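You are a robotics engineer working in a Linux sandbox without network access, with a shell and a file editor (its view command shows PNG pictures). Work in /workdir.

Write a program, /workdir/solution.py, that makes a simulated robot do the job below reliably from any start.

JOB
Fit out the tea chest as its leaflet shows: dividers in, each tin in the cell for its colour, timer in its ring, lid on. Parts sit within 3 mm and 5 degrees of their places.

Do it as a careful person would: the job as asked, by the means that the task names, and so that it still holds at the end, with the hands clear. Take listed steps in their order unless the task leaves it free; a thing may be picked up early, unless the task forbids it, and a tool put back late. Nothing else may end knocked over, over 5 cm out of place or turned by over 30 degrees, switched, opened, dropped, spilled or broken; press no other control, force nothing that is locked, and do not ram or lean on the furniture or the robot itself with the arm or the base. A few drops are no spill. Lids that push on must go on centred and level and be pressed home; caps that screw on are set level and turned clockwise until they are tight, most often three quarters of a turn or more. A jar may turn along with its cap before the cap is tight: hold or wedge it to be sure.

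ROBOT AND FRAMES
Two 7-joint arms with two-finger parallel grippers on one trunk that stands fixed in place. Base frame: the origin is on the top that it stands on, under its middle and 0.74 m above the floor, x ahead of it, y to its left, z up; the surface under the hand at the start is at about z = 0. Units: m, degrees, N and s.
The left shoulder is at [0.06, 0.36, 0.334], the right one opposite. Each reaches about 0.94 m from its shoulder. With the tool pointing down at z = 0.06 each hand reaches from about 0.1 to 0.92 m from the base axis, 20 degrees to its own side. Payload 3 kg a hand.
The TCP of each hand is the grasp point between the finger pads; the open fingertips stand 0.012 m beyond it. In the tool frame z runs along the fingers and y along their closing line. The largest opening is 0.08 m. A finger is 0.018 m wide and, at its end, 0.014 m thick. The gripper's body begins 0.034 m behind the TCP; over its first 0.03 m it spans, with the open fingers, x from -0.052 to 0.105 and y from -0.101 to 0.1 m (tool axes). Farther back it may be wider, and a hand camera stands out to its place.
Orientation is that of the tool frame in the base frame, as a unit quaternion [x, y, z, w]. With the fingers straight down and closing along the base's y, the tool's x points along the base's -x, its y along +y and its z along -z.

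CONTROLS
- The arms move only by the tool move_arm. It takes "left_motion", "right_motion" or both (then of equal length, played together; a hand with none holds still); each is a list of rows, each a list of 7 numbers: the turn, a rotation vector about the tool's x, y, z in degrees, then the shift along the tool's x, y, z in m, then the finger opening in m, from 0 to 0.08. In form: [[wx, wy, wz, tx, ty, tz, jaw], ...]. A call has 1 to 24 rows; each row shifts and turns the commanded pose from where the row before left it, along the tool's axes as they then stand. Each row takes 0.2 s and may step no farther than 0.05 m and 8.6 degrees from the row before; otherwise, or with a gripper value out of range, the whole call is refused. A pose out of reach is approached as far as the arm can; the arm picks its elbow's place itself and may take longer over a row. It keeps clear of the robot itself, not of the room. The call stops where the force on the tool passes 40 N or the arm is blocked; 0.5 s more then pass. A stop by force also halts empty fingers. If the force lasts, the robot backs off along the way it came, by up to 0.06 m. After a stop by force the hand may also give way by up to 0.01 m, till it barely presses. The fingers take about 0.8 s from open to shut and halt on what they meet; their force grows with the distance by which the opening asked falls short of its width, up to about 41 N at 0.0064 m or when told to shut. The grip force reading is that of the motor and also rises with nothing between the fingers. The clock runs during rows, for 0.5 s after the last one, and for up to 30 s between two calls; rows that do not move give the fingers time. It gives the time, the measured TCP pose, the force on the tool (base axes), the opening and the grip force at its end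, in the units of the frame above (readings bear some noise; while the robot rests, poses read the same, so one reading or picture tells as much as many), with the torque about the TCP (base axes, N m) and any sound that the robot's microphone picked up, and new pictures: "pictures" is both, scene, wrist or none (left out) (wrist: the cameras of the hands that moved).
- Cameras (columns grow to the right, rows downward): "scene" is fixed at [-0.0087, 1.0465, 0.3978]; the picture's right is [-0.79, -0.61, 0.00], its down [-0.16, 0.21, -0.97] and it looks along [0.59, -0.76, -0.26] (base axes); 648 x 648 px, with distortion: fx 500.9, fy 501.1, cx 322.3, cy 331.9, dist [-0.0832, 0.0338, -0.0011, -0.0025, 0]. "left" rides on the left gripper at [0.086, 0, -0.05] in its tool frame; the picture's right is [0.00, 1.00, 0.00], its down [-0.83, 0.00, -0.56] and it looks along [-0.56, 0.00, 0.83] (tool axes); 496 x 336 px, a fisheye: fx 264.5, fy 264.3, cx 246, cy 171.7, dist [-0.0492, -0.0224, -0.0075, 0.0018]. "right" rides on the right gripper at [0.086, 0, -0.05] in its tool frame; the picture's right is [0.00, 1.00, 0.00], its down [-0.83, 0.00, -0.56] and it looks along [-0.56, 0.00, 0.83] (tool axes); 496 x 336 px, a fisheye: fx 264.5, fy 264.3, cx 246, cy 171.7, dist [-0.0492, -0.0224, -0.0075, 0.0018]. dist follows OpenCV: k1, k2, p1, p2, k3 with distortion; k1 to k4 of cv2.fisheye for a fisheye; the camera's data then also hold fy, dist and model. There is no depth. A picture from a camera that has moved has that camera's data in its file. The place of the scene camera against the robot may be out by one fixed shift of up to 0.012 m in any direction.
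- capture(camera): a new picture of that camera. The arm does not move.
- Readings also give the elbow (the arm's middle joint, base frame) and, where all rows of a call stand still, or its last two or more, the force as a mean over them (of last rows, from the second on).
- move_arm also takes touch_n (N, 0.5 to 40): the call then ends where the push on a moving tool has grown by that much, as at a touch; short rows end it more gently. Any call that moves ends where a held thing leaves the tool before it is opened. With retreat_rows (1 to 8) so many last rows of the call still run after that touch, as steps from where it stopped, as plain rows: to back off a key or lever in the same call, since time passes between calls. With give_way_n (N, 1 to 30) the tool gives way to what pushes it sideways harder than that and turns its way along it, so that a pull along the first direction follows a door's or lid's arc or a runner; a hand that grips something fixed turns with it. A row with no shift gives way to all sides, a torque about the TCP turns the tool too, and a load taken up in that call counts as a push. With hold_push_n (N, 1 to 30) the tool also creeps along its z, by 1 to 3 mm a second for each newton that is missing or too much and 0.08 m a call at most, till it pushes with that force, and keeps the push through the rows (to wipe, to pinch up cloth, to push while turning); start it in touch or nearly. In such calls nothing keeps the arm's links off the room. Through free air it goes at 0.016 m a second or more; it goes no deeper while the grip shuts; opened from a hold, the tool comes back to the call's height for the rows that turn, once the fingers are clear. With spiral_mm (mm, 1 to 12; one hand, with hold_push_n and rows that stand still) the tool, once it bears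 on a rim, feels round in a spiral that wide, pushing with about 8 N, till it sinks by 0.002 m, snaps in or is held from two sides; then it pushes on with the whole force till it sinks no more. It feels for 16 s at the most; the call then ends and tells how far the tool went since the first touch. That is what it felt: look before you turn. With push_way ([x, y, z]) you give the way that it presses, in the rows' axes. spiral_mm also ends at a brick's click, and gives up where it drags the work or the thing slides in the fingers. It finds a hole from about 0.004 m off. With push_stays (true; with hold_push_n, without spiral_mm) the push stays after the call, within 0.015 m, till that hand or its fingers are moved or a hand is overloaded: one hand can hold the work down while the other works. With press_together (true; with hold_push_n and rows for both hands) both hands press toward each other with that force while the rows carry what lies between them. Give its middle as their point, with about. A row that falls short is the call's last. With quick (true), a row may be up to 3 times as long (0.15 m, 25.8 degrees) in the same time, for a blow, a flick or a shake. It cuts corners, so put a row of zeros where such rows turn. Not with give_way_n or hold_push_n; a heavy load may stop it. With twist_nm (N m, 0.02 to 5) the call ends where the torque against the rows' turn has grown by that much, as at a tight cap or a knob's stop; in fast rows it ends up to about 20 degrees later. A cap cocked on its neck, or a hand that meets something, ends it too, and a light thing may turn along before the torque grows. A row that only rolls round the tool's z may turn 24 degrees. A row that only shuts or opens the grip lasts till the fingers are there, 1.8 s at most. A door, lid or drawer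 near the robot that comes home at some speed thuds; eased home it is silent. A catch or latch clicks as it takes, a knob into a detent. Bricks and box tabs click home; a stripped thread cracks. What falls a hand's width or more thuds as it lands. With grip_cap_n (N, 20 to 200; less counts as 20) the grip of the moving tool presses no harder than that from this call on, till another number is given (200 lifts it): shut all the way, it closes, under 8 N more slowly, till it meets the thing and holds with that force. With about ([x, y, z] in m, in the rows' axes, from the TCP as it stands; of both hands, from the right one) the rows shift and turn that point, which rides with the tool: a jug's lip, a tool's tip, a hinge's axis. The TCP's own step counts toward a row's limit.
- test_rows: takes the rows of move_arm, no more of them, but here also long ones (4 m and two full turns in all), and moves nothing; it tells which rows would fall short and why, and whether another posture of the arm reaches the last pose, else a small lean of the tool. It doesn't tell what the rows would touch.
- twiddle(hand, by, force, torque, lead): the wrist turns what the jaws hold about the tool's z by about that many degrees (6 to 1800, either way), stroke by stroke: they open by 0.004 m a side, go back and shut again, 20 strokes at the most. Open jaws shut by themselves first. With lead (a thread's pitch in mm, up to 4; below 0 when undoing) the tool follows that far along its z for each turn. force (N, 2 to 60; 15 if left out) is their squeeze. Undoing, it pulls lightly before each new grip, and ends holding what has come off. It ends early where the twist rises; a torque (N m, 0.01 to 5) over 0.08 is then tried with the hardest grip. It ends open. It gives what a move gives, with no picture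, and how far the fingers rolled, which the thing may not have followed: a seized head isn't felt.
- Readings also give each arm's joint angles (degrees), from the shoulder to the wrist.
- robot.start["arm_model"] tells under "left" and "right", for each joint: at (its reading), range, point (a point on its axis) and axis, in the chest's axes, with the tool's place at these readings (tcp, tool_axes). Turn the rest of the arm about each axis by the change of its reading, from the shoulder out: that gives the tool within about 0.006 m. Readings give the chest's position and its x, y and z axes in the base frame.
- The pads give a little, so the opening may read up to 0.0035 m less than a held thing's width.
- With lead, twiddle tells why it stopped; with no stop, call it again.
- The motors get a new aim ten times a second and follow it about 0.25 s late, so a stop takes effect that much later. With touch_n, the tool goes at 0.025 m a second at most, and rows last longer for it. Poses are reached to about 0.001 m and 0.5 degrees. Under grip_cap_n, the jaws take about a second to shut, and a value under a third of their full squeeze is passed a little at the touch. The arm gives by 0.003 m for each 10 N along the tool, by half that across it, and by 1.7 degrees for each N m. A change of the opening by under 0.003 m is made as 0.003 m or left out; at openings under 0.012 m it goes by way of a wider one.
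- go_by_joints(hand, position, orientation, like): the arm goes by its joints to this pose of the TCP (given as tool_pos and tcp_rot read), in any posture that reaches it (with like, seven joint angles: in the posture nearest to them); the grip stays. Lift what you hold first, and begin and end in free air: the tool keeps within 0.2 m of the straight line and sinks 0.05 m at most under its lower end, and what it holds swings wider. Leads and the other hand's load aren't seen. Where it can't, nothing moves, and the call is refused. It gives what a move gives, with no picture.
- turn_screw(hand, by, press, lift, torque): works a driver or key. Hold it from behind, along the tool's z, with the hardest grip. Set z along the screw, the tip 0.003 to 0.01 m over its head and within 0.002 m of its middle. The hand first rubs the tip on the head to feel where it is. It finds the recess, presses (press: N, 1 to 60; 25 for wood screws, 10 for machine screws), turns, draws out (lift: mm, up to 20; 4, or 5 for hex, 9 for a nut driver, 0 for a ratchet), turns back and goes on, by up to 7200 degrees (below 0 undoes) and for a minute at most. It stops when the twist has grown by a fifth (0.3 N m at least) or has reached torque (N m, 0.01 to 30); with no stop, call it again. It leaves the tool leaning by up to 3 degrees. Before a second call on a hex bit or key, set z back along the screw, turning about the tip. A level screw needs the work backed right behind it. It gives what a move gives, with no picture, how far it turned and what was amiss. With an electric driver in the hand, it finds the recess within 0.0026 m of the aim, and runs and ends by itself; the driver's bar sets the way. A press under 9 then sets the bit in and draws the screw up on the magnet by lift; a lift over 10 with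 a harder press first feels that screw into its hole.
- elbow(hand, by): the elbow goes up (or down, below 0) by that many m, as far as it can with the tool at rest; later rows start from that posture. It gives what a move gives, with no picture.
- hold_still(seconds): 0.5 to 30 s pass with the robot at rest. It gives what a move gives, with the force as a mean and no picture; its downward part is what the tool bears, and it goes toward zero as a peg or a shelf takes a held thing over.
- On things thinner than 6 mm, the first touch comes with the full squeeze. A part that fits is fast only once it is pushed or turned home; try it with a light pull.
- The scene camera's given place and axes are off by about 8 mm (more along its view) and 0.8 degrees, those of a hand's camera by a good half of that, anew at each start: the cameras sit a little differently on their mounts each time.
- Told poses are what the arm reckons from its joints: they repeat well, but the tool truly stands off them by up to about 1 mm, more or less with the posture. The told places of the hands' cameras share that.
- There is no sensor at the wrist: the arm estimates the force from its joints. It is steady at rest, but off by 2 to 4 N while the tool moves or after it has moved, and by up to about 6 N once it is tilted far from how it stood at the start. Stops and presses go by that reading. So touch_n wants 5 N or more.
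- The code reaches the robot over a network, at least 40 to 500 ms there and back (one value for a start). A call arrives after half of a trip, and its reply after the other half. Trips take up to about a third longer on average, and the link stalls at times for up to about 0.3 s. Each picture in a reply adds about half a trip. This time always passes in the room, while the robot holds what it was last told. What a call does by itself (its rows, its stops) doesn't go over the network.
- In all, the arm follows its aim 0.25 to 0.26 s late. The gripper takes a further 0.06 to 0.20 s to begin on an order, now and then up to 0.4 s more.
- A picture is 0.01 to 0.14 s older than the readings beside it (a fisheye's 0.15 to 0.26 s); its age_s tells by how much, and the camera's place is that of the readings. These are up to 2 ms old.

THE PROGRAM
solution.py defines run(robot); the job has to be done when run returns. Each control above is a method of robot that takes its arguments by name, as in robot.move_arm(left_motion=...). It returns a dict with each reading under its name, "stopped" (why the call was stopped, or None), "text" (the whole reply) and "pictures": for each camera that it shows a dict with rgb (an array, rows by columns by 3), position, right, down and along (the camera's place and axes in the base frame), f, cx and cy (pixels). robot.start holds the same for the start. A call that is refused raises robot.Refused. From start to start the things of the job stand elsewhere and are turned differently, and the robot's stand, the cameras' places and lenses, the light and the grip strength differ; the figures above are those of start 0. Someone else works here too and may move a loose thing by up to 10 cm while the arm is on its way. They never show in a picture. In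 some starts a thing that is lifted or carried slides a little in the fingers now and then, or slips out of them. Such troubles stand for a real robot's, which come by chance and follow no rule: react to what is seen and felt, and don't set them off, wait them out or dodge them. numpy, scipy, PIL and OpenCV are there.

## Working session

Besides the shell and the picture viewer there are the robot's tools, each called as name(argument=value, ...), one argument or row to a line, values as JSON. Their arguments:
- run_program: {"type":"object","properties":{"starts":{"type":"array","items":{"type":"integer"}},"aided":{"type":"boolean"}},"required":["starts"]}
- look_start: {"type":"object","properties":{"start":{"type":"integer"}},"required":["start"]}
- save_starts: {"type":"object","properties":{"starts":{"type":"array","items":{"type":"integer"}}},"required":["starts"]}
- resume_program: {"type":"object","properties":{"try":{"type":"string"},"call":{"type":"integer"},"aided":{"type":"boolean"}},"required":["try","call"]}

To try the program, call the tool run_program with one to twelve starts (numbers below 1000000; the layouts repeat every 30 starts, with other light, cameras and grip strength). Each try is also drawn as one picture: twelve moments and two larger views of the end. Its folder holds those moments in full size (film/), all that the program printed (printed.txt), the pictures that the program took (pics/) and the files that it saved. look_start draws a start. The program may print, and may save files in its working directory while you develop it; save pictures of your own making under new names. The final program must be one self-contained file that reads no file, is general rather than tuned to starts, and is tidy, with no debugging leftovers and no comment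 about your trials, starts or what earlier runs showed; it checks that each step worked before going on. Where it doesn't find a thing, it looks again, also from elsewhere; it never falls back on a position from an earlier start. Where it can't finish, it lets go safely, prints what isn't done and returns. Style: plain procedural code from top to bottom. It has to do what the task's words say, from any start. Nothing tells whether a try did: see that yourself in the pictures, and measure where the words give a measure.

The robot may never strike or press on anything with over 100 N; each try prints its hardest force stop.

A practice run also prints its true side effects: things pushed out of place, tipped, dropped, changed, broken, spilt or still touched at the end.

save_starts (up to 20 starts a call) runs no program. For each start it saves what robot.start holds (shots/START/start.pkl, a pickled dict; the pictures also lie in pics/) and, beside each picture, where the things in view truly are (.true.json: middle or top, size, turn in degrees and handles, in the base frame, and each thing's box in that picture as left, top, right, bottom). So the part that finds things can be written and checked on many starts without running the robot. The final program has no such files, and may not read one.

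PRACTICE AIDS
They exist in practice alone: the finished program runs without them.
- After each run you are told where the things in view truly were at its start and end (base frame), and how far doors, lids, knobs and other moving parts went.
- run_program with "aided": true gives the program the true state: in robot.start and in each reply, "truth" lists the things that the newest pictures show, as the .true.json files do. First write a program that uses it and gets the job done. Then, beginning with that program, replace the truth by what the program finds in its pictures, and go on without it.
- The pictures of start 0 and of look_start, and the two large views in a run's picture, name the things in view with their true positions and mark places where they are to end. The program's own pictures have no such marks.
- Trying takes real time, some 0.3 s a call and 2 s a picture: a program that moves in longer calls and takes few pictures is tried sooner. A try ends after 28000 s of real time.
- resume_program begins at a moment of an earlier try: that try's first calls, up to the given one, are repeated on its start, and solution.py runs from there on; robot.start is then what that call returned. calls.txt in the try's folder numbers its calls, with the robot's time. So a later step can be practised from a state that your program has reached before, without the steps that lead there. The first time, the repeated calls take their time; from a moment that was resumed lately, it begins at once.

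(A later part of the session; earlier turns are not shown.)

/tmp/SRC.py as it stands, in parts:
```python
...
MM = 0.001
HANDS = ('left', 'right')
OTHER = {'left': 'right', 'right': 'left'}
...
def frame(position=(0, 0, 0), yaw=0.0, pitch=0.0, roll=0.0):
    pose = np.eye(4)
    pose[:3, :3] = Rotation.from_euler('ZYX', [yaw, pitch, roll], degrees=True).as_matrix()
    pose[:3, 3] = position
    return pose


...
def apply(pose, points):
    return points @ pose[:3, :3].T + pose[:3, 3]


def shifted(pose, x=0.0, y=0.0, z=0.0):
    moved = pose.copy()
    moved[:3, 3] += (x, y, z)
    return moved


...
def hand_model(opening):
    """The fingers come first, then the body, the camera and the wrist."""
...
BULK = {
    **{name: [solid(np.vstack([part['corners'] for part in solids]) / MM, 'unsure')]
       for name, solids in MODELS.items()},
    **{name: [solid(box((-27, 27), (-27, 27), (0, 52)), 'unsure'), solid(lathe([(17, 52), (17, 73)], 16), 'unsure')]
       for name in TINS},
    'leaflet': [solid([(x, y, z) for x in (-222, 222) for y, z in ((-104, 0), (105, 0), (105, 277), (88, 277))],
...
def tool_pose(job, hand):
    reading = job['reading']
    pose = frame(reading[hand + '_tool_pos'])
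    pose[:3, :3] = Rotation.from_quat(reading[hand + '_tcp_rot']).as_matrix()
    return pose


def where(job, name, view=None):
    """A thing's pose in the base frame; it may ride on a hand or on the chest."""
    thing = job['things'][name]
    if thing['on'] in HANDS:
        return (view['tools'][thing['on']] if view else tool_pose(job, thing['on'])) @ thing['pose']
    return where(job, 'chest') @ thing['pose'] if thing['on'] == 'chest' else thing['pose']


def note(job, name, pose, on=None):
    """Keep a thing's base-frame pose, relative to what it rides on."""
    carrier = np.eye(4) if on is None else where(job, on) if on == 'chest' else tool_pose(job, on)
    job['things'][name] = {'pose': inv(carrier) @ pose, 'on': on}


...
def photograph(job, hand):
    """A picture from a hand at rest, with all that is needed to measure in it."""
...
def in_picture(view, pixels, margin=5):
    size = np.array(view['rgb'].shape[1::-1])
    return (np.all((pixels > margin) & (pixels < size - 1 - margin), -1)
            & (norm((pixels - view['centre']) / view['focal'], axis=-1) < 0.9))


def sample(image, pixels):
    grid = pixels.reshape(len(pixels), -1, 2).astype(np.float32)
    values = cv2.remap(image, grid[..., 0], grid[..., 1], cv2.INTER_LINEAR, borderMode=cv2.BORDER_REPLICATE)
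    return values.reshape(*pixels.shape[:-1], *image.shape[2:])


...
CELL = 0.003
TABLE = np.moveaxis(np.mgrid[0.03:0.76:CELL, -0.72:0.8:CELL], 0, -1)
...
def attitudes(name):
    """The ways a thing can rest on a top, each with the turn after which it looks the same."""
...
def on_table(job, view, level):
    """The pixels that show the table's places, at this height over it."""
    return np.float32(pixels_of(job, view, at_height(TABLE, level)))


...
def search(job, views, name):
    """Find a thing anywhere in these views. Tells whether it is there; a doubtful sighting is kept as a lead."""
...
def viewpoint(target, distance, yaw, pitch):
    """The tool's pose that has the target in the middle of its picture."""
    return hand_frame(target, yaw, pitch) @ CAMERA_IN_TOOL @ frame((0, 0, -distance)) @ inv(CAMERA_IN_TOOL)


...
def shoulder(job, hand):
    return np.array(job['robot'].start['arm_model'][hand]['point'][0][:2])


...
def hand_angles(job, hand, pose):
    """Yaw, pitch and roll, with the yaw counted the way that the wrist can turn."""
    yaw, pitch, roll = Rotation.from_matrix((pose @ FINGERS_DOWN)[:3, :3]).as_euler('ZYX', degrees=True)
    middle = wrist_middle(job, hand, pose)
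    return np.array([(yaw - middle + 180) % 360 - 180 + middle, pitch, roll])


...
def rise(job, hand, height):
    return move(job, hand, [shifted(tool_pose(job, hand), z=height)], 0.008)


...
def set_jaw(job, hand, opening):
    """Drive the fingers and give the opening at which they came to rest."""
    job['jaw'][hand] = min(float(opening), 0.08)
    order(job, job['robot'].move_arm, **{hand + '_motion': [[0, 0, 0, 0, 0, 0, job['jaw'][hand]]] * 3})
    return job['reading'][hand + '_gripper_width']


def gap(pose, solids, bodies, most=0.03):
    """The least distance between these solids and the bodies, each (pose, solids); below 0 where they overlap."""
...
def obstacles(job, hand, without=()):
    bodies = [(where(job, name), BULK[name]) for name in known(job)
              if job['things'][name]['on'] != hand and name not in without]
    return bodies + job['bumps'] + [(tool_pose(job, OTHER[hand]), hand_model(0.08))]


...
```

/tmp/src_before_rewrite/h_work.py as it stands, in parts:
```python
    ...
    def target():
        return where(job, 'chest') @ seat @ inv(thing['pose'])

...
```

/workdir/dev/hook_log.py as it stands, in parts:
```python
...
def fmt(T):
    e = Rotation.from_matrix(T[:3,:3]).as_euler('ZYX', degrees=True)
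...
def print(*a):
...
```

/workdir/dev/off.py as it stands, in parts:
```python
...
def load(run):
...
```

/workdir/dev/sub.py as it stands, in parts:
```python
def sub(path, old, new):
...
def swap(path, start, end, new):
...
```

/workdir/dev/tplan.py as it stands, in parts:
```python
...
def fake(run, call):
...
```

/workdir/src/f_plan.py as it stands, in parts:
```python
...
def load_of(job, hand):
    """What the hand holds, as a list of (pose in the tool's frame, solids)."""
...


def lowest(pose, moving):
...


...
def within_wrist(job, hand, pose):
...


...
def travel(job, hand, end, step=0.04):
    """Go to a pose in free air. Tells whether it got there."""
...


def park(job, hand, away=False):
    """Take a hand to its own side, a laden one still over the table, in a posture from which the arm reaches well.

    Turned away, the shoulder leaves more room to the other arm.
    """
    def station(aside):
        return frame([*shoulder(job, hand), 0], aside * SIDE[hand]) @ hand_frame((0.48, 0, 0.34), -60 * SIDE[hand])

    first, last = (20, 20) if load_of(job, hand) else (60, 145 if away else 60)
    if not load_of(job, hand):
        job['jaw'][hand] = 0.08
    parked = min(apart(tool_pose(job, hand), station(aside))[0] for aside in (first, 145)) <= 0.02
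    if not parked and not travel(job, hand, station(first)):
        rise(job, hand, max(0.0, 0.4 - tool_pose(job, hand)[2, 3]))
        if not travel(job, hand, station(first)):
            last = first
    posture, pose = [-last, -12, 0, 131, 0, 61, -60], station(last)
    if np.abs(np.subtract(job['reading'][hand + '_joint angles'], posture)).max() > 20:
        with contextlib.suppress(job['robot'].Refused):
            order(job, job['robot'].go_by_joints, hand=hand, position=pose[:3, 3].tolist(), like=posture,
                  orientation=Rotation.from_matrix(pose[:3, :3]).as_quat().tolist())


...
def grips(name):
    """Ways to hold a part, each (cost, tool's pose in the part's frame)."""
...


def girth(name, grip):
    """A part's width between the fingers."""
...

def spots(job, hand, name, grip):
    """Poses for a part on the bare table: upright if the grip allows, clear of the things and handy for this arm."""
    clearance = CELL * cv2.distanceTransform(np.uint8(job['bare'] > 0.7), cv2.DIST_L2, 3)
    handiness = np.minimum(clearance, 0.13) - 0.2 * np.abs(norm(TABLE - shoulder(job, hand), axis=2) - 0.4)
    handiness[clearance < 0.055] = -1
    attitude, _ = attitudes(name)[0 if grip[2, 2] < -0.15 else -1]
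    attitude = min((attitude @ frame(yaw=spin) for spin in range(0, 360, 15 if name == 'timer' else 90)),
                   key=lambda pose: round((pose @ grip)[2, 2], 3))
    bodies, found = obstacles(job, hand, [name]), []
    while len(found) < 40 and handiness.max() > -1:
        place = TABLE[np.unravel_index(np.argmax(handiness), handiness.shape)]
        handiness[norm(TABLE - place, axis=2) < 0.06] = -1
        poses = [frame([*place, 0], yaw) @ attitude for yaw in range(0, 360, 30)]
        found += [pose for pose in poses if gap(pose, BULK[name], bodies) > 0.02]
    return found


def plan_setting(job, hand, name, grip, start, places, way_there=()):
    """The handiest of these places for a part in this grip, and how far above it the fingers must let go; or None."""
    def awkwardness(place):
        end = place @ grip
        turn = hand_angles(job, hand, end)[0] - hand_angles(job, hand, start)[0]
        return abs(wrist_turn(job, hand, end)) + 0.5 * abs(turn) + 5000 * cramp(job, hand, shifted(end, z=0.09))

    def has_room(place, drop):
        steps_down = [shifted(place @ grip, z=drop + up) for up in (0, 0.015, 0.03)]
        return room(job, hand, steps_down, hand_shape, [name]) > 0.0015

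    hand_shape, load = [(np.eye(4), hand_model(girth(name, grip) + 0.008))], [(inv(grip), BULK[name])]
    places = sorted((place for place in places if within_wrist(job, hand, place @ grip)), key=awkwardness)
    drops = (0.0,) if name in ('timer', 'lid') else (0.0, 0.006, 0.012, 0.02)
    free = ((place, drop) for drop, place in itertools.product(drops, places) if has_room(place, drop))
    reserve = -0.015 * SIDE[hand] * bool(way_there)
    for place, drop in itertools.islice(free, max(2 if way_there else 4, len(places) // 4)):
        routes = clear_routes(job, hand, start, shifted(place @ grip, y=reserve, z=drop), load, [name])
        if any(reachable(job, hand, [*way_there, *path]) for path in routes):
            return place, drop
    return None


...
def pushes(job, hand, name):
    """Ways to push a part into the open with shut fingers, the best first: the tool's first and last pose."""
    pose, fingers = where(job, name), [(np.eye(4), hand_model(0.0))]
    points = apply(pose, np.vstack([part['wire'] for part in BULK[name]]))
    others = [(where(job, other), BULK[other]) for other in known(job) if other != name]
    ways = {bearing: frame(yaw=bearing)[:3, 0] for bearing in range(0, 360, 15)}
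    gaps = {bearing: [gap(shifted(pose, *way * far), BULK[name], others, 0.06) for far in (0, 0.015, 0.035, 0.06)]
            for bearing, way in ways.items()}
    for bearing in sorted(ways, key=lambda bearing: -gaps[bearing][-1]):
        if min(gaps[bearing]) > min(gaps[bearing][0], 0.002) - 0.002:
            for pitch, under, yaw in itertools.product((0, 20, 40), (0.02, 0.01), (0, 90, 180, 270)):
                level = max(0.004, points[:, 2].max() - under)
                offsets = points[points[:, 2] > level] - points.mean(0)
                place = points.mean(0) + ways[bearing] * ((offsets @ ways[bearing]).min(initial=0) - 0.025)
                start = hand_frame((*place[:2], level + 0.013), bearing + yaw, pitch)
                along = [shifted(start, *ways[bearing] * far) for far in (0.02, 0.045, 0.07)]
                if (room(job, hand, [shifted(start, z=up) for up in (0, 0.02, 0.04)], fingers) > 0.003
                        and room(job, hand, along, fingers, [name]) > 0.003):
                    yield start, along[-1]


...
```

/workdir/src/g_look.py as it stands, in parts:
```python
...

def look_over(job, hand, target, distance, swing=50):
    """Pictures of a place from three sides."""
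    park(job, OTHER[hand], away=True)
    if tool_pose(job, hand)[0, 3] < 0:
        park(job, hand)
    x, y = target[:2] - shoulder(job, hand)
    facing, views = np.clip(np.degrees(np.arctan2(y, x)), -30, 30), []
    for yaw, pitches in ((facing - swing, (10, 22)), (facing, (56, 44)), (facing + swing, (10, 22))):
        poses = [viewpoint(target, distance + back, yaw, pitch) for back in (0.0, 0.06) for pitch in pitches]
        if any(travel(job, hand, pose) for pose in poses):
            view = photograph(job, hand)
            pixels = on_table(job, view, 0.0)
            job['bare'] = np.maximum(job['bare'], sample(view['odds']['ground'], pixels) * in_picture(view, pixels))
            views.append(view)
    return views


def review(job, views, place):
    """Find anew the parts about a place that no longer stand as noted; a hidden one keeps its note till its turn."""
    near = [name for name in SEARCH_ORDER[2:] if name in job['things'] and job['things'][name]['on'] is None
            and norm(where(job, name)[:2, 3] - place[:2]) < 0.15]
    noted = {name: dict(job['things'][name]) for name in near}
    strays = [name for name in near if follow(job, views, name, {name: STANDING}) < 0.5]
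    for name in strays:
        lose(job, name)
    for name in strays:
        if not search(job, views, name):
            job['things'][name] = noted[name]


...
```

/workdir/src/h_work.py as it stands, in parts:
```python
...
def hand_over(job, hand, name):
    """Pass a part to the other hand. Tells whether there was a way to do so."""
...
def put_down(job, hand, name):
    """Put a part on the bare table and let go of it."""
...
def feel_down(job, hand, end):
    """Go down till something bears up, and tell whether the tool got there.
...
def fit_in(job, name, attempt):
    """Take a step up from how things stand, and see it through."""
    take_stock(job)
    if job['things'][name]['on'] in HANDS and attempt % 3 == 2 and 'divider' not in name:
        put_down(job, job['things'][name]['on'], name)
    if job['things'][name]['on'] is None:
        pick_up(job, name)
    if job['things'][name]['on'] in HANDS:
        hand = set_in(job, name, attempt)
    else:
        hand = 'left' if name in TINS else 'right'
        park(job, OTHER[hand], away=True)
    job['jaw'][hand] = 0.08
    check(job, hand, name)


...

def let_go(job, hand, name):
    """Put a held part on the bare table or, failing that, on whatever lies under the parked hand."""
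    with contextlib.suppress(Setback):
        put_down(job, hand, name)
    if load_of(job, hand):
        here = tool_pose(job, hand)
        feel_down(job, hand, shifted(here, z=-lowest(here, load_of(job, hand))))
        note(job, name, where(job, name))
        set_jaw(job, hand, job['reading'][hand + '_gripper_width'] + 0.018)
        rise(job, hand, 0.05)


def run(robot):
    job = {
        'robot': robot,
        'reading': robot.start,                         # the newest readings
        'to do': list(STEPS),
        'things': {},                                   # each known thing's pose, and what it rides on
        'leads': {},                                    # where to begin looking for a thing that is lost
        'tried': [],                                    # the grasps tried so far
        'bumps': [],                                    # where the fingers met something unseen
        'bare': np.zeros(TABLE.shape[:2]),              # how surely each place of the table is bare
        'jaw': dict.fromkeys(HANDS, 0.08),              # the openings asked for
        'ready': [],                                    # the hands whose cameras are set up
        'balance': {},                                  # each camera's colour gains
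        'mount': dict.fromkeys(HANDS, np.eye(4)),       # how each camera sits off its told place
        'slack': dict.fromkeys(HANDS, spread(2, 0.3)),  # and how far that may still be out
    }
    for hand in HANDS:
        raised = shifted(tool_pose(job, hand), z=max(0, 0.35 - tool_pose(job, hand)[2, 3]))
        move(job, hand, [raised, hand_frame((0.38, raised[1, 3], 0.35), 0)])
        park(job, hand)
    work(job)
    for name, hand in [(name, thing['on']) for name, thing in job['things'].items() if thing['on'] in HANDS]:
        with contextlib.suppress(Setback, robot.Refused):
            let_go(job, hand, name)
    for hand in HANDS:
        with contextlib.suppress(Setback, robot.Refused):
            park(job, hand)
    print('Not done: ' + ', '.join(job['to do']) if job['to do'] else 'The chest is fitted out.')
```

View /workdir/v/o.png

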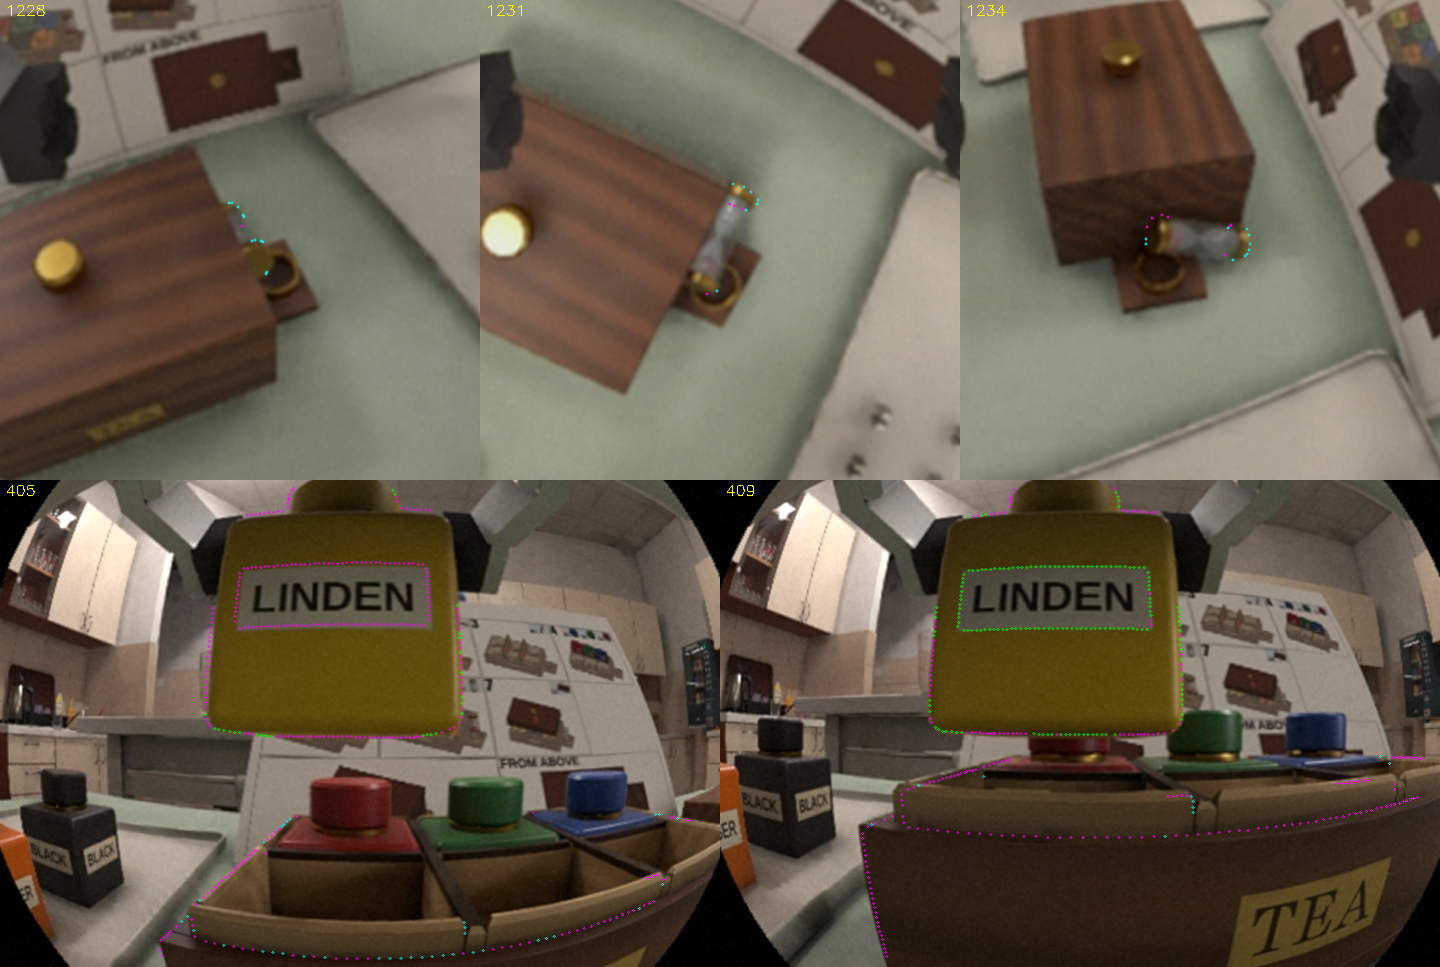

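```bash
cd /workdir && echo == 92; awk '$1>=365 && $1<=690' runs/028_start92/trace.txt | grep -E "search|PRINT|plan_g" | cut -c1-110 | awk 'NR<=8 || NR>24'; echo == 99; awk '$1>=610' runs/028_start99/trace.txt | grep -v -E "agreement|joints| - |>|watch" | cut -c1-165 | head -75
```

```text
== 92
365  PRINT yellow tin: dropped on purpose
401  search [] orange tin 0.96 NO
401  search [] yellow tin 0.00 NO
437  search [] yellow tin 0.00 NO
470  search [] yellow tin 0.00 NO
506  search [] yellow tin 0.00 NO
542  search [] yellow tin 0.00 NO
575  search [] yellow tin 0.00 NO
== 99
610  SAB lid 8 23 (189.5 52.4 101.3 | -171.3 0.4 -0.1)
610  PRINT lid: dropped on purpose
619  search [613, 616, 619] lid 0.83 (381.3 -75.0 11.5 | -87.1 3.8 -0.4)
624  plan_grasp right #9 cramp 0 s0 [ 4. 10.  4.] open 0.046
628  fit [628] lid 0.68 d(0.4 2.5 -0.5 | 0.1 0.1 -0.1)
630  fit [630] lid 0.68 d(-0.2 0.1 -0.2 | 0.0 0.1 -0.0)
632  set_jaw 0.0277
644  fit [637, 641] chest 0.91 d(-0.1 -0.0 0.0 | 0.0 -0.0 0.1)
644  fit [637, 641] lid 0.71 d(0.1 0.3 -0.0 | -0.0 -0.1 -0.0)
649  !! right  TOUCH; the commanded pose now lies on the row's line, as fa  [-1.2, 0.9, -1.0] [0.3479, 0.1682, 0.1244] 0.028
649  move short right by (0.5 0.6 -2.5 | -0.2 -0.1 0.1) (-1.3 0.2 69.4 | 0.3 -0.0 0.1)
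656  settle (-1.1 1.1 68.6 | -0.3 -0.2 0.3)
657  !! right  the force on the tool passed its limit at 42 N (the reading  [-0.5, 1.3, 2.3] [0.3488, 0.1684, 0.1238] 0.0277
657  move short right by (0.9 0.3 -6.5 | -0.1 -0.4 0.3) (-1.1 1.6 68.8 | -0.1 -0.5 0.6)
658  !! right  TOUCH; the commanded pose now lies on the row's line, as fa  [0.6, 1.7, 1.0] [0.3517, 0.1722, 0.1213] 0.0277
658  move short right by (0.0 4.2 -16.6 | 0.3 -0.6 0.9) (-4.5 4.5 66.3 | -0.4 -1.1 0.9)
659  PRINT lid: the lid did not go down
664  fit [664] lid 0.39 d(0.7 -1.1 1.8 | 0.7 -0.0 -4.0)
664  REFIT [664] lid 0.81 d(0.1 -5.4 0.6 | 1.6 -0.7 -0.9)
665  !! right  TOUCH; the commanded pose now lies on the row's line, as fa  [0.6, 3.2, 0.2] [0.0796, 0.1284, 0.0903] 0.0274
665  move short right by (4.1 -2.0 -40.1 | -1.2 3.1 0.2) (60.2 -262.9 38.4 | 125.0 0.2 -3.2)
667  put_down (81.8 124.3 37.5 | 31.3 0.1 -3.1)
674  plan_grasp left #27 cramp 0 s0 [-59.  22.  -0.] open 0.046
678  fit [678] lid 0.09 d(5.1 1.3 0.0 | 1.8 -0.1 -0.0)
678  REFIT [678] lid 0.44 d(-0.1 -9.7 -0.4 | 0.1 0.0 0.0)
678  PRINT lid: the lid is not where it was
681  travel FAILED left (67.9 249.1 291.9 | 100.0 -10.0 -180.0)
687  travel FAILED left (-32.6 75.0 291.9 | -160.0 -10.0 -180.0)
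690  search [684, 687, 690] lid 0.28 NO
699  search [693, 696, 699] lid 0.43 NO
702  travel FAILED left (81.9 210.0 200.7 | 100.0 -10.0 -180.0)
709  travel FAILED left (12.8 90.3 200.7 | -160.0 -10.0 -180.0)
712  travel FAILED left (53.8 105.3 215.0 | -160.0 -22.0 -180.0)
712  travel FAILED left (-10.3 81.9 255.4 | -160.0 -10.0 -180.0)
715  search [706, 709, 715] lid 0.38 NO
718  travel FAILED left (123.1 456.2 291.9 | 125.9 -10.0 180.0)
721  travel FAILED left (160.3 404.8 312.8 | 125.9 -22.0 180.0)
724  travel FAILED left (108.6 476.2 346.6 | 125.9 -10.0 180.0)
727  travel FAILED left (152.9 415.0 371.4 | 125.9 -22.0 180.0)
733  travel FAILED left (108.7 255.8 291.9 | -134.1 -10.0 -180.0)
736  travel FAILED left (153.0 301.4 312.8 | -134.1 -22.0 -180.0)
736  travel FAILED left (91.6 238.1 346.6 | -134.1 -10.0 -180.0)
739  search [730, 739] lid 0.86 (90.1 116.4 18.7 | 32.5 11.2 -3.0)
745  plan_grasp left #26 cramp 10 s0 [-90.  17.  -9.] open 0.046
749  fit [749] lid 0.64 d(0.4 -0.8 -0.3 | -0.6 0.1 0.3)
751  fit [751] lid 0.62 d(-0.1 0.3 -0.6 | -0.0 0.0 0.3)
752  !! left  TOUCH; the commanded pose now lies on the row's line, as fa  [-0.7, -1.1, 2.8] [0.0994, 0.1233, 0.077] 0.0462
752  move short left by (0.8 0.1 -4.4 | -0.0 -0.1 0.2) 
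752  note_bump (99.4 123.3 77.0 | 88.9 -17.0 -170.9)
753  PRINT lid: the hand did not get down to the lid
756  travel FAILED left (67.8 245.2 291.9 | 100.0 -10.0 -180.0)
762  travel FAILED left (-32.7 71.2 291.9 | -160.0 -10.0 -180.0)
765  search [759, 762, 765] lid 0.39 NO
768  travel FAILED left (77.1 209.8 200.7 | 100.0 -10.0 -180.0)
775  travel FAILED left (8.1 90.1 200.7 | -160.0 -10.0 -180.0)
778  travel FAILED left (49.1 105.1 215.0 | -160.0 -22.0 -180.0)
778  travel FAILED left (-15.0 81.7 255.4 | -160.0 -10.0 -180.0)
781  search [772, 775, 781] lid 0.24 NO
790  search [784, 787, 790] lid 0.41 NO
793  travel FAILED left (81.1 206.2 200.7 | 100.0 -10.0 -180.0)
800  travel FAILED left (12.0 86.6 200.7 | -160.0 -10.0 -180.0)
803  search [797, 800, 803] lid 0.40 NO
806  travel FAILED left (123.1 456.2 291.9 | 125.9 -10.0 180.0)
809  travel FAILED left (160.3 404.8 312.8 | 125.9 -22.0 180.0)
812  travel FAILED left (108.6 476.2 346.6 | 125.9 -10.0 180.0)
824  travel FAILED left (108.7 255.8 291.9 | -134.1 -10.0 -180.0)
827  travel FAILED left (153.0 301.4 312.8 | -134.1 -22.0 -180.0)
827  travel FAILED left (91.6 238.1 346.6 | -134.1 -10.0 -180.0)
830  search [818, 821, 830] lid 0.37 NO
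833  travel FAILED left (116.3 192.0 200.7 | 100.0 -10.0 -180.0)
840  travel FAILED left (47.2 72.3 200.7 | -160.0 -10.0 -180.0)
843  search [837, 840, 843] lid 0.44 NO
852  search [846, 849, 852] lid 0.81 (92.4 114.9 22.9 | -149.0 -13.7 -0.5)
858  plan_grasp left #35 cramp 45 s0 [-3. 37. -8.] open 0.046
862  fit [862] lid 0.82 d(0.3 -0.2 0.1 | -0.0 0.1 0.2)
```

```bash
cd /workdir/dev && python - <<'P'
from off import *
import os
for d in sorted(glob.glob('/workdir/runs/02[68]_start*')):
    c=pickle.load(open(d+'/checks.pkl','rb')); j=c[max(c)]; b=cv2.erode(np.uint8(j['bare']>0.7),np.ones((7,7)))>0
    near=b&(TABLE[...,0]<0.55); ys=TABLE[near][:,1]; xs=TABLE[b][:,0]
    print(os.path.basename(d),'y %.2f..%.2f x..%.2f'%(np.percentile(ys,0.3),np.percentile(ys,99.7),np.percentile(xs,99.7)),'shoulders',np.round([j['start']['arm_model'][h]['point'][0][:2] for h in HANDS],2).tolist(),'chest y %.2f'%j['things']['chest']['pose'][1,3])
P
```

```text
026_start78 y -0.64..0.56 x..0.70 shoulders [[0.06, 0.36], [0.06, -0.36]] chest y -0.03
026_start79 y -0.54..0.65 x..0.70 shoulders [[0.06, 0.36], [0.06, -0.36]] chest y 0.08
026_start80 y -0.44..0.74 x..0.69 shoulders [[0.06, 0.36], [0.06, -0.36]] chest y 0.17
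026_start81 y -0.54..0.64 x..0.69 shoulders [[0.06, 0.36], [0.06, -0.36]] chest y 0.08
026_start82 y -0.64..0.55 x..0.70 shoulders [[0.06, 0.36], [0.06, -0.36]] chest y -0.03
026_start83 y -0.64..0.55 x..0.70 shoulders [[0.06, 0.36], [0.06, -0.36]] chest y -0.03
026_start84 y -0.59..0.59 x..0.70 shoulders [[0.06, 0.36], [0.06, -0.36]] chest y 0.02
026_start85 y -0.54..0.64 x..0.65 shoulders [[0.06, 0.36], [0.06, -0.36]] chest y 0.07
026_start86 y -0.61..0.59 x..0.70 shoulders [[0.06, 0.36], [0.06, -0.36]] chest y 0.03
026_start87 y -0.64..0.54 x..0.70 shoulders [[0.06, 0.36], [0.06, -0.36]] chest y -0.03
026_start88 y -0.59..0.61 x..0.70 shoulders [[0.06, 0.36], [0.06, -0.36]] chest y 0.02
026_start89 y -0.49..0.69 x..0.70 shoulders [[0.06, 0.36], [0.06, -0.36]] chest y 0.12
028_start92 y -0.64..0.56 x..0.71 shoulders [[0.06, 0.36], [0.06, -0.36]] chest y -0.02
028_start93 y -0.58..0.60 x..0.70 shoulders [[0.06, 0.36], [0.06, -0.36]] chest y 0.02
028_start94 y -0.54..0.64 x..0.70 shoulders [[0.06, 0.36], [0.06, -0.36]] chest y 0.09
028_start95 y -0.66..0.55 x..0.70 shoulders [[0.06, 0.36], [0.06, -0.36]] chest y -0.01
028_start96 y -0.54..0.65 x..0.69 shoulders [[0.06, 0.36], [0.06, -0.36]] chest y 0.08
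028_start97 y -0.64..0.54 x..0.70 shoulders [[0.06, 0.36], [0.06, -0.36]] chest y -0.03
028_start98 y -0.54..0.66 x..0.70 shoulders [[0.06, 0.36], [0.06, -0.36]] chest y 0.07
028_start99 y -0.44..0.75 x..0.70 shoulders [[0.06, 0.36], [0.06, -0.36]] chest y 0.17
```

```bash
cd /workdir && awk '$1>=362 && $1<=404' runs/028_start92/trace.txt | cut -c1-150 | head -20; awk '$1>=366 && $1<=372' runs/028_start92/tests.txt | cut -c1-330; awk '$1>=655 && $1<=690' runs/028_start92/trace.txt | grep -v "travel FAILED" | cut -c1-150 | head; cd dev; python - <<'P'
from off import *
log=load('028_start92')
for e in log:
    if e[0]=='call' and 360<=e[1]<=690: print(e[1],e[2],e[4],e[9])
P
```

```text
362  set_jaw 0.0331
365  !! left None {'heard': 'thud'} [0.5, -1.2, -1.6] [0.2517, 0.3058, 0.1932] 0.0601
365  SAB yellow tin 3 28 (-341.7 -36.4 131.9 | 83.9 -25.8 16.3)
365  PRINT yellow tin: dropped on purpose
365 > yellow tin 1 t=735 real 1145
368  travel FAILED left (215.7 436.9 291.9 | 120.9 -10.0 180.0)
371  travel FAILED left (248.4 382.4 312.8 | 120.9 -22.0 180.0)
374  travel FAILED left (203.1 458.0 346.6 | 120.9 -10.0 180.0)
377  travel FAILED left (241.9 393.3 371.4 | 120.9 -22.0 180.0)
380  travel FAILED left (400.5 305.7 297.1 | 170.9 -56.0 180.0)
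383  travel FAILED left (336.9 315.8 315.3 | 170.9 -44.0 180.0)
386  travel FAILED left (422.5 302.2 352.8 | 170.9 -56.0 180.0)
389  travel FAILED left (347.0 314.2 374.5 | 170.9 -44.0 180.0)
392  travel FAILED left (184.0 238.4 291.9 | -139.1 -10.0 -180.0)
395  travel FAILED left (232.0 280.1 312.8 | -139.1 -22.0 180.0)
398  travel FAILED left (165.5 222.3 346.6 | -139.1 -10.0 -180.0)
401  travel FAILED left (222.5 271.8 371.4 | -139.1 -22.0 180.0)
401  fit [] orange tin 0.00 d(0.0 -0.0 0.0 | -0.0 0.0 0.0)
401  search [] orange tin 0.96 NO
401  search [] yellow tin 0.00 NO
366 left_ of 17: left hand would fall short: row 2, 15, 16, 17 (row 2: the arm would meet the robot's body; short by 0.016 m and 0.0 degrees; no clear posture reaches the last pose from here; it does with the tool turned by [-8.0, 13.0, 3.0] degrees about the base axes)
367 left_ of 17: left hand would fall short: row 2, 15, 16, 17 (row 2: the arm would meet the robot's body; short by 0.016 m and 0.0 degrees; no clear posture reaches the last pose from here; it does with the tool turned by [-8.0, 13.0, 3.0] degrees about the base axes)
368 left_ of 19: left hand would fall short: row 2, 17, 18, 19 (row 2: the arm would meet the robot's body; short by 0.017 m and 0.0 degrees; no clear posture reaches the last pose from here; it does with the tool turned by [-8.0, 13.0, 3.0] degrees about the base axes)
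369 left_ of 17: left hand would fall short: row 2 (row 2: the arm would meet the robot's body; short by 0.016 m and 0.0 degrees; another posture of the arm reaches the last pose)
370 left_ of 17: left hand would fall short: row 2 (row 2: the arm would meet the robot's body; short by 0.016 m and 0.0 degrees; another posture of the arm reaches the last pose)
371 left_ of 19: left hand would fall short: row 2 (row 2: the arm would meet the robot's body; short by 0.017 m and 0.0 degrees; another posture of the arm reaches the last pose)
372 left_ of 18: left hand would fall short: row 2 (row 2: the arm would meet the robot's body; short by 0.016 m and 0.0 degrees; another posture of the arm reaches the last pose)
661  fit [655, 658, 661] lid 0.67 d(0.4 -0.4 0.3 | -0.0 -0.1 0.0)
661  search [655, 658, 661] yellow tin 0.67 NO
661  PRINT yellow tin: the yellow tin is not to be found
661 > yellow tin 2 t=842 real 1348
664  joints right took 4.9 s [-140.3, -11.9, -4.4, 130.7, -1.2, 61.2, -59.1]
665  joints left took 3.3 s [-59.0, -11.8, -0.9, 130.7, -0.2, 61.1, -59.8]
675  agreement [669] yellow tin fill 0.00 spill 0.00
675  agreement [672] yellow tin fill 0.95 spill 0.07
675  agreement [675] yellow tin fill 0.95 spill 0.08
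675  search [669, 672, 675] yellow tin 0.97 (298.9 347.0 4.0 | -3.9 -0.1 0.4)
361 left [0.2523, 0.306, 0.0757] [-22.7, -2.0, 32.0, 168.9, 17.2, 47.0, 3.4]
362 left [0.2523, 0.3059, 0.0757] [-22.7, -2.0, 32.0, 168.9, 17.1, 47.0, 3.4]
363 left [0.2526, 0.3055, 0.1006] [-21.3, -9.2, 31.8, 169.2, 20.1, 53.7, 1.6]
365 left [0.2517, 0.3058, 0.1932] [-30.8, -93.6, 73.9, 173.7, 57.7, 97.9, -21.7]
612 left [0.2523, 0.306, 0.3836] [-36.4, -80.9, 38.1, 154.3, 21.6, 104.7, -19.3]
613 left [0.2522, 0.3059, 0.3991] [-37.5, -80.2, 36.8, 152.0, 20.3, 106.1, -20.0]
615 left [0.2993, 0.7758, 0.3394] [-77.3, -12.4, 16.3, 130.8, 4.0, 61.2, -63.2]
616 left [0.2992, 0.7758, 0.3395] [-77.3, -12.4, 16.3, 130.8, 4.1, 61.2, -63.2]
617 left [-0.3336, 0.6351, 0.3399] [-139.8, -11.8, -5.0, 130.5, -1.1, 61.4, -59.2]
618 right [0.299, -0.7759, 0.3395] [-58.9, -12.0, -1.2, 131.0, -0.1, 60.8, -59.8]
620 right [0.2398, -0.2528, 0.2932] [-16.7, -77.8, 33.7, 170.3, 38.9, 94.4, 36.5]
621 right [0.2398, -0.2528, 0.2931] [-16.6, -77.8, 33.7, 170.3, 38.9, 94.4, 36.5]
624 right [0.449, -0.3454, 0.2983] [-41.3, 16.3, 46.7, 111.3, -5.4, 113.3, 8.7]
627 right [0.2493, -0.4539, 0.2911] [-39.7, -70.5, 22.0, 173.7, 11.1, 76.8, -87.1]
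639 right [0.3187, -0.3408, 0.2969] [-66.3, -25.9, 67.3, 137.4, 9.6, 109.5, -19.4]
654 right [0.4338, -0.2514, 0.2911] [-59.1, -52.1, 62.2, 143.0, 50.6, 83.8, 22.4]
657 right [0.5756, -0.3477, 0.3172] [-133.5, -40.4, 118.5, 84.7, 20.5, 117.6, -21.2]
660 right [0.437, -0.4526, 0.2908] [-123.7, 46.3, 120.6, 144.2, -46.3, 78.6, -25.8]
663 right [0.301, -0.7759, 0.3399] [-152.0, 54.8, 110.1, 126.4, -50.6, 83.5, -21.9]
664 right [-0.3331, -0.6352, 0.3401] [-140.3, -11.9, -4.4, 130.7, -1.2, 61.2, -59.1]
665 left [0.3002, 0.7757, 0.3396] [-59.0, -11.8, -0.9, 130.7, -0.2, 61.1, -59.8]
667 left [0.307, 0.1298, 0.2921] [-2.4, -42.7, 45.5, 152.2, 23.3, 69.7, -57.2]
668 left [0.3071, 0.1298, 0.2921] [-2.4, -42.7, 45.5, 152.2, 23.3, 69.7, -57.2]
671 left [0.4322, -0.0595, 0.2961] [-110.1, -56.7, 127.4, 55.8, 39.6, 139.8, -2.3]
674 left [0.2071, -0.0461, 0.2925] [-10.4, -50.0, 66.8, 138.7, 55.0, 80.2, 47.1]
677 left [0.2959, 0.6997, 0.3341] [-47.8, -23.1, -6.7, 142.1, -3.6, 61.7, -50.1]
678 left [0.3005, 0.7763, 0.3396] [-48.1, -12.0, -11.2, 130.7, -2.9, 61.0, -57.5]
682 left [0.2972, 0.3448, 0.1375] [-22.7, -18.8, 30.0, 168.0, 11.2, 53.9, -8.9]
684 left [0.3002, 0.3466, 0.1009] [-25.4, -8.9, 31.2, 167.6, 6.3, 45.2, -5.0]
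686 left [0.3002, 0.3466, 0.0754] [-27.1, -1.9, 31.1, 167.4, 0.9, 39.2, -1.0]
687 left [0.3002, 0.3467, 0.0756] [-27.0, -2.2, 31.1, 167.6, 1.4, 38.8, -1.5]
688 left [0.3001, 0.3466, 0.1005] [-25.0, -9.1, 30.8, 168.0, 6.6, 44.7, -5.4]
```

```bash
cd /workdir/dev && cat twhy.py | head -40; cat tplan.py | head -50
```

```text
import off
from tplan import *
# twhy.py run:call:name : which grips are blocked by what
for a in sys.argv[1:]:
    run,call,name=a.split(':'); name=name.replace('_',' '); job=fake(run,int(call))
    pose=where(job,name); print(a,fmt(pose),'axis',pose[:3,2].round(2)); out=[]
    for hand in HANDS:
        for n,(c,g) in enumerate(grips(name)):
            T=pose@g
            if not within_wrist(job,hand,T): continue
            op=min(girth(name,g)+0.009,0.08); mv=[(np.eye(4),hand_model(op))]
            steps=[above(T,u) for u in (0,0.015,0.03)]
            lo=min(lowest(p,mv) for p in steps)
            gaps={o:min(gap(p,hand_model(op),[(where(job,o),BULK[o])]) for p in steps) for o in known(job)}
            gaps['table']=lo; w=min(gaps,key=gaps.get)
            out.append((-gaps[w],hand,n,round(c,1),w,hand_angles(job,hand,T).round(0),(g[:3,3]*1000).round(0)))
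    out.sort(key=lambda e:e[0])
    for e in out[:8]: print('  %.1f'%(-e[0]*1000),*e[1:])
import off
from off import *
# tplan.py run call name : plan offline with a rough reach model
def fake(run, call):
    job=pickle.load(open('/workdir/runs/%s/checks.pkl'%run,'rb')); k=max(c for c in job if c<=call); job=job[k]
    class R: pass
    job['robot']=R(); job['robot'].start={**job.pop('start'),'chest position':[0,0,0.334]}
    job['bare']=job['bare'].astype(np.float32); job.setdefault('bumps',[]); job['reading']={}
    for h in HANDS:
        T=frame([*shoulder(job,h),0],60*SIDE[h])@hand_frame((0.48,0,0.34),-60*SIDE[h])
        job['reading'][h+'_tool_pos']=T[:3,3]; job['reading'][h+'_tcp_rot']=Rotation.from_matrix(T[:3,:3]).as_quat(); job['reading'][h+'_gripper_width']=0.08
    return job
N=[0]
def rough(job,hand,path):
    N[0]+=1
    return all(cramp(job,hand,p)<0.12 and norm(apply(p,np.array([0,0,-0.212]))[:2]-shoulder(job,hand))<0.78 for p in path)
off.reachable=rough; off.park=lambda *a,**k: None
if __name__=='__main__':
    for a in sys.argv[1:]:
        run,call,name=a.split(':'); name=name.replace('_',' '); job=fake(run,int(call)); N[0]=0; t=time.time()
        try:
            hand,number,opening=plan_grasp(job,name); c,g=grips(name)[number]
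            print(a,fmt(where(job,name)),hand,number,'cost %.1f'%c,opening,hand_angles(job,hand,where(job,name)@g).round(0),N[0],'tests %.0fs'%(time.time()-t))
            for place,other in meetings(job,hand,name,g)[:4]: print('   meet',hand_angles(job,hand,place@g).round(0),hand_angles(job,OTHER[hand],place@other).round(0),fmt(other))
        except Setback as x: print(a,x,N[0],'%.0fs'%(time.time()-t))
```

```bash
cd /workdir/dev && cp -r ../src src_028 && python - <<'P'
from sub import *
F='f_plan.py'
# A
sub(F, '''    """Take a hand to its own side, a laden one still over the table, in a posture from which the arm reaches well.

    Turned away, the shoulder leaves more room to the other arm.
    """''', '''    """Take a hand to its own side, in a posture from which the arm reaches well.

    A laden hand stays over the table, straight ahead of its shoulder. Turned away, the shoulder leaves more room
    to the other arm.
    """''')
sub(F, "(20, 20) if load_of", "(0, 0) if load_of")
# C
swap(F, "def spots(", "def plan_setting(", '''def resting(name, grip):
    """How a part in this grip can be put on a top: upright if the hand has room for that, or else lying."""
    for attitude, _ in attitudes(name):
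        spins = [attitude @ frame(yaw=spin) for spin in range(0, 360, 15 if name == 'timer' else 90)]
        attitude = min(spins, key=lambda pose: round((pose @ grip)[2, 2], 3))
        hand_shape = [(np.eye(4), hand_model(girth(name, grip) + 0.008))]
        if (attitude @ grip)[2, 2] < -0.15 and lowest(attitude @ grip, hand_shape) > 0.0015:
            break
    return attitude


def spots(job, hand, name, grip):
    """Poses for a part in this grip that lie wholly on the bare table, clear of the things and handy for this arm."""
    def on_bare(pose):
        cells = (apply(pose, BULK[name][0]['wire']) - (*TABLE[0, 0], 0))[:, 1::-1] / CELL
        return sample(clearance, cells).min() > 0.005

    clearance = CELL * cv2.distanceTransform(np.uint8(np.pad(job['bare'][1:-1, 1:-1], 1) > 0.7), cv2.DIST_L2, 3)
    handiness = np.minimum(clearance, 0.13) - 0.2 * np.abs(norm(TABLE - shoulder(job, hand), axis=2) - 0.4)
    handiness[clearance < 0.055] = -1
    attitude, bodies, found = resting(name, grip), obstacles(job, hand, [name]), []
    while len(found) < 40 and handiness.max() > -1:
        place = TABLE[np.unravel_index(np.argmax(handiness), handiness.shape)]
        handiness[norm(TABLE - place, axis=2) < 0.04] = -1
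        poses = [frame([*place, 0], yaw) @ attitude for yaw in range(0, 360, 30)]
        found += [pose for pose in poses if on_bare(pose) and gap(pose, BULK[name], bodies) > 0.02]
    return found


''')
# E
sub(F, """            for pitch, under, yaw in itertools.product((0, 20, 40), (0.02, 0.01), (0, 90, 180, 270)):
""", """            for aside, pitch, under, yaw in itertools.product((0, 9, -9), (0, 20, 40), (0.02, 0.01), (0, 90, 180, 270)):
""")
sub(F, """                place = points.mean(0) + ways[bearing] * ((offsets @ ways[bearing]).min(initial=0) - 0.025)
""", """                behind = (offsets @ ways[bearing]).min(initial=0) - 0.025
                place = apply(frame(points.mean(0), bearing), np.array([behind, aside * MM, 0]))
""")
# F
swap('g_look.py', "def look_over(", "def review(", '''def pictures_round(job, hand, target, distance, swing):
    """Pictures of a place from those of three sides that the hand can get to."""
    x, y = target[:2] - shoulder(job, hand)
    facing, views = np.clip(np.degrees(np.arctan2(y, x)), -30, 30), []
    for yaw, pitches in ((facing - swing, (10, 22)), (facing, (56, 44)), (facing + swing, (10, 22))):
        poses = [viewpoint(target, distance + back, yaw, pitch) for back in (0.0, 0.06) for pitch in pitches]
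        if any(travel(job, hand, pose) for pose in poses):
            view = photograph(job, hand)
            pixels = on_table(job, view, 0.0)
            job['bare'] = np.maximum(job['bare'], sample(view['odds']['ground'], pixels) * in_picture(view, pixels))
            views.append(view)
    return views


def look_over(job, hand, target, distance, swing=50):
    """Pictures round a place; an arm that is turned away or gets nowhere sets out anew from its parking posture."""
    park(job, OTHER[hand], away=True)
    views = pictures_round(job, hand, target, distance, swing) if tool_pose(job, hand)[0, 3] >= 0 else []
    if not views:
        park(job, hand)
        views = pictures_round(job, hand, target, distance, swing)
    return views


''')
H='h_work.py'
# D
sub(H, """    if job['things'][name]['on'] in HANDS and attempt % 3 == 2 and 'divider' not in name:
        put_down(job, job['things'][name]['on'], name)
""", """    holder = job['things'][name]['on']
    if holder in HANDS and attempt % 3 == 2 and 'divider' not in name and not hand_over(job, holder, name):
        put_down(job, holder, name)
""")
sub(H, '''    """Take a step up from how things stand, and see it through."""''', '''    """Take a step up from how things stand, and see it through; every third attempt begins with another grip."""''')
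# B
swap(H, "def let_go(", "def run(", '''def let_go(job, hand, name):
    """Put a held part on the bare table or, failing that, on whatever bears it up under the parked hand."""
    with contextlib.suppress(Setback):
        put_down(job, hand, name)
    if load_of(job, hand):
        here = tool_pose(job, hand)
        if not feel_down(job, hand, shifted(here, z=-lowest(here, load_of(job, hand)) - 0.008)):
            note(job, name, where(job, name))
            set_jaw(job, hand, job['reading'][hand + '_gripper_width'] + 0.018)
            rise(job, hand, 0.05)


''')
P
cat > tspots.py <<'P'
from tplan import *
import os
# spots for the lid (normal grip) at the lid step, tin at the red tin step, timer
for d in sorted(glob.glob('/workdir/runs/026_start*')):
    run=os.path.basename(d); tr=open(d+'/trace.txt').read(); line=run
    for name,hand,n in (('long divider','right',20),('red tin','left',6),('timer','right',1411),('timer','right',6),('lid','right',9)):
        call=int(re.search(r'(\d+) > '+name+' 0',tr).group(1)) if name!='long divider' else int(re.search(r'(\d+) +- pick_up',tr).group(1))
        job=fake(run,call); g=grips(name)[n][1]; T=tool_pose(job,hand); job['things'][name]={'pose':inv(g),'on':hand}
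        t=time.time(); S=spots(job,hand,name,g); s=plan_setting(job,hand,name,g,T,S)
        line+=' | %s %d %s'%(name[:5],len(S),'%.2f %.2f %s'%(*s[0][:2,3],'up' if s[0][2,2]>0.9 else 'lying') if s else 'NONE')
    print(line,flush=True)
P
sed -i '1a import re' tspots.py; python tspots.py
python - <<'P'
from tplan import *
for run,call in (('028_start92',1234),('028_start92',1252),('028_start92',1270),('028_start94',533),('028_start94',563),('028_start94',584)):
    job=fake(run,call); t=time.time(); P=list(itertools.islice(pushes(job,'right','timer'),40)); print(run,call,fmt(inv(where(job,'chest'))@where(job,'timer')),len(P),'%.0fs'%(time.time()-t))
    for s,e in P[:2]: print('    ',fmt(inv(where(job,'chest'))@s),((inv(where(job,'chest'))@e)[:3,3]*1000).round(0), hand_angles(job,'right',s).round(0), within_wrist(job,'right',s))
P
```

```text
026_start78 | long  48 0.16 -0.02 up | red t 48 0.17 0.01 up | timer 48 0.18 -0.05 lying | timer 48 0.16 -0.06 up | lid 40 0.61 -0.50 up
026_start79 | long  40 0.16 -0.11 up | red t 48 0.16 -0.11 up | timer 48 0.17 -0.14 lying | timer 48 0.14 -0.06 up | lid 36 0.61 -0.41 up
026_start80 | long  42 0.46 -0.37 up | red t 48 0.14 0.65 up | timer 48 0.43 -0.39 lying | timer 48 0.46 -0.37 up | lid 24 0.60 -0.34 up
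026_start81 | long  48 0.19 -0.07 up | red t 48 0.18 0.00 up | timer 48 0.21 -0.11 lying | timer 48 0.17 -0.04 up | lid 46 0.16 0.12 up
026_start82 | long  48 0.17 -0.07 up | red t 48 0.16 0.02 up | timer 48 0.19 -0.11 lying | timer 48 0.17 -0.03 up | lid 40 0.17 -0.07 up
026_start83 | long  48 0.16 -0.03 up | red t 48 0.16 0.01 up | timer 48 0.17 -0.06 lying | timer 48 0.15 -0.07 up | lid 42 0.61 -0.50 up
026_start84 | long  44 0.44 -0.52 up | red t 48 0.59 0.48 up | timer 48 0.41 -0.53 lying | timer 48 0.44 -0.52 up | lid 32 0.61 -0.46 up
026_start85 | long  40 0.16 -0.07 up | red t 48 0.14 0.04 up | timer 48 0.17 -0.10 lying | timer 48 0.16 -0.07 up | lid 26 0.57 -0.41 up
026_start86 | long  48 0.17 -0.14 up | red t 48 0.17 -0.16 up | timer 48 0.18 -0.17 lying | timer 48 0.15 -0.01 up | lid 40 0.15 -0.05 up
026_start87 | long  48 0.17 -0.07 up | red t 48 0.16 0.02 up | timer 48 0.18 -0.10 lying | timer 48 0.17 -0.07 up | lid 40 0.17 -0.07 up
026_start88 | long  48 0.15 -0.11 up | red t 48 0.14 0.05 up | timer 48 0.16 -0.08 lying | timer 48 0.14 -0.05 up | lid 40 0.61 -0.45 up
026_start89 | long  48 0.46 -0.41 up | red t 48 0.15 -0.03 up | timer 48 0.43 -0.43 lying | timer 48 0.46 -0.41 up | lid 40 0.61 -0.36 up
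028_start92 1234 (110.6 -0.9 41.9 | -0.1 0.0 -115.5) 2 4s
     (117.1 -24.5 56.2 | 177.3 -20.1 179.9) [120.  45.  56.] [-90.  20.   0.] False
     (117.1 -24.5 56.2 | 177.4 -40.1 179.9) [120.  45.  56.] [-90.  40.   0.] False
028_start92 1252 (108.8 63.3 11.0 | 5.7 1.2 67.9) 3 5s
     (118.6 -26.0 52.0 | 177.3 -20.1 179.9) [122.  44.  52.] [-90.  20.   0.] False
     (118.6 -26.0 52.0 | 177.4 -40.1 179.9) [122.  44.  52.] [-90.  40.   0.] False
028_start92 1270 (111.1 -0.8 41.0 | -7.5 18.6 -116.2) 1 4s
     (116.7 -24.4 55.3 | 177.3 -20.1 179.9) [120.  46.  55.] [-90.  20.   0.] False
028_start94 533 (108.4 -1.4 39.4 | 98.8 65.2 -175.0) 5 4s
     (120.7 22.3 53.6 | 88.7 0.3 -179.6) [119. -48.  54.] [180.   0.   0.] True
     (120.7 22.3 53.6 | 178.7 -0.4 -179.7) [119. -48.  54.] [-90.   0.   0.] False
028_start94 563 (108.7 -0.7 39.9 | -81.1 -66.1 174.7) 6 4s
     (121.0 28.3 44.1 | -1.3 0.4 179.7) [119. -42.  45.] [90.  0.  0.] True
     (121.0 23.0 54.2 | 88.7 0.3 -179.6) [119. -47.  55.] [180.   0.   0.] True
028_start94 584 (108.4 -0.4 39.5 | 3.7 1.2 113.3) 6 3s
     (120.7 27.7 43.8 | -1.3 0.4 179.7) [119. -42.  44.] [90.  0.  0.] True
     (120.7 23.2 53.9 | 88.7 0.3 -179.6) [119. -47.  54.] [180.   0.   0.] True
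```

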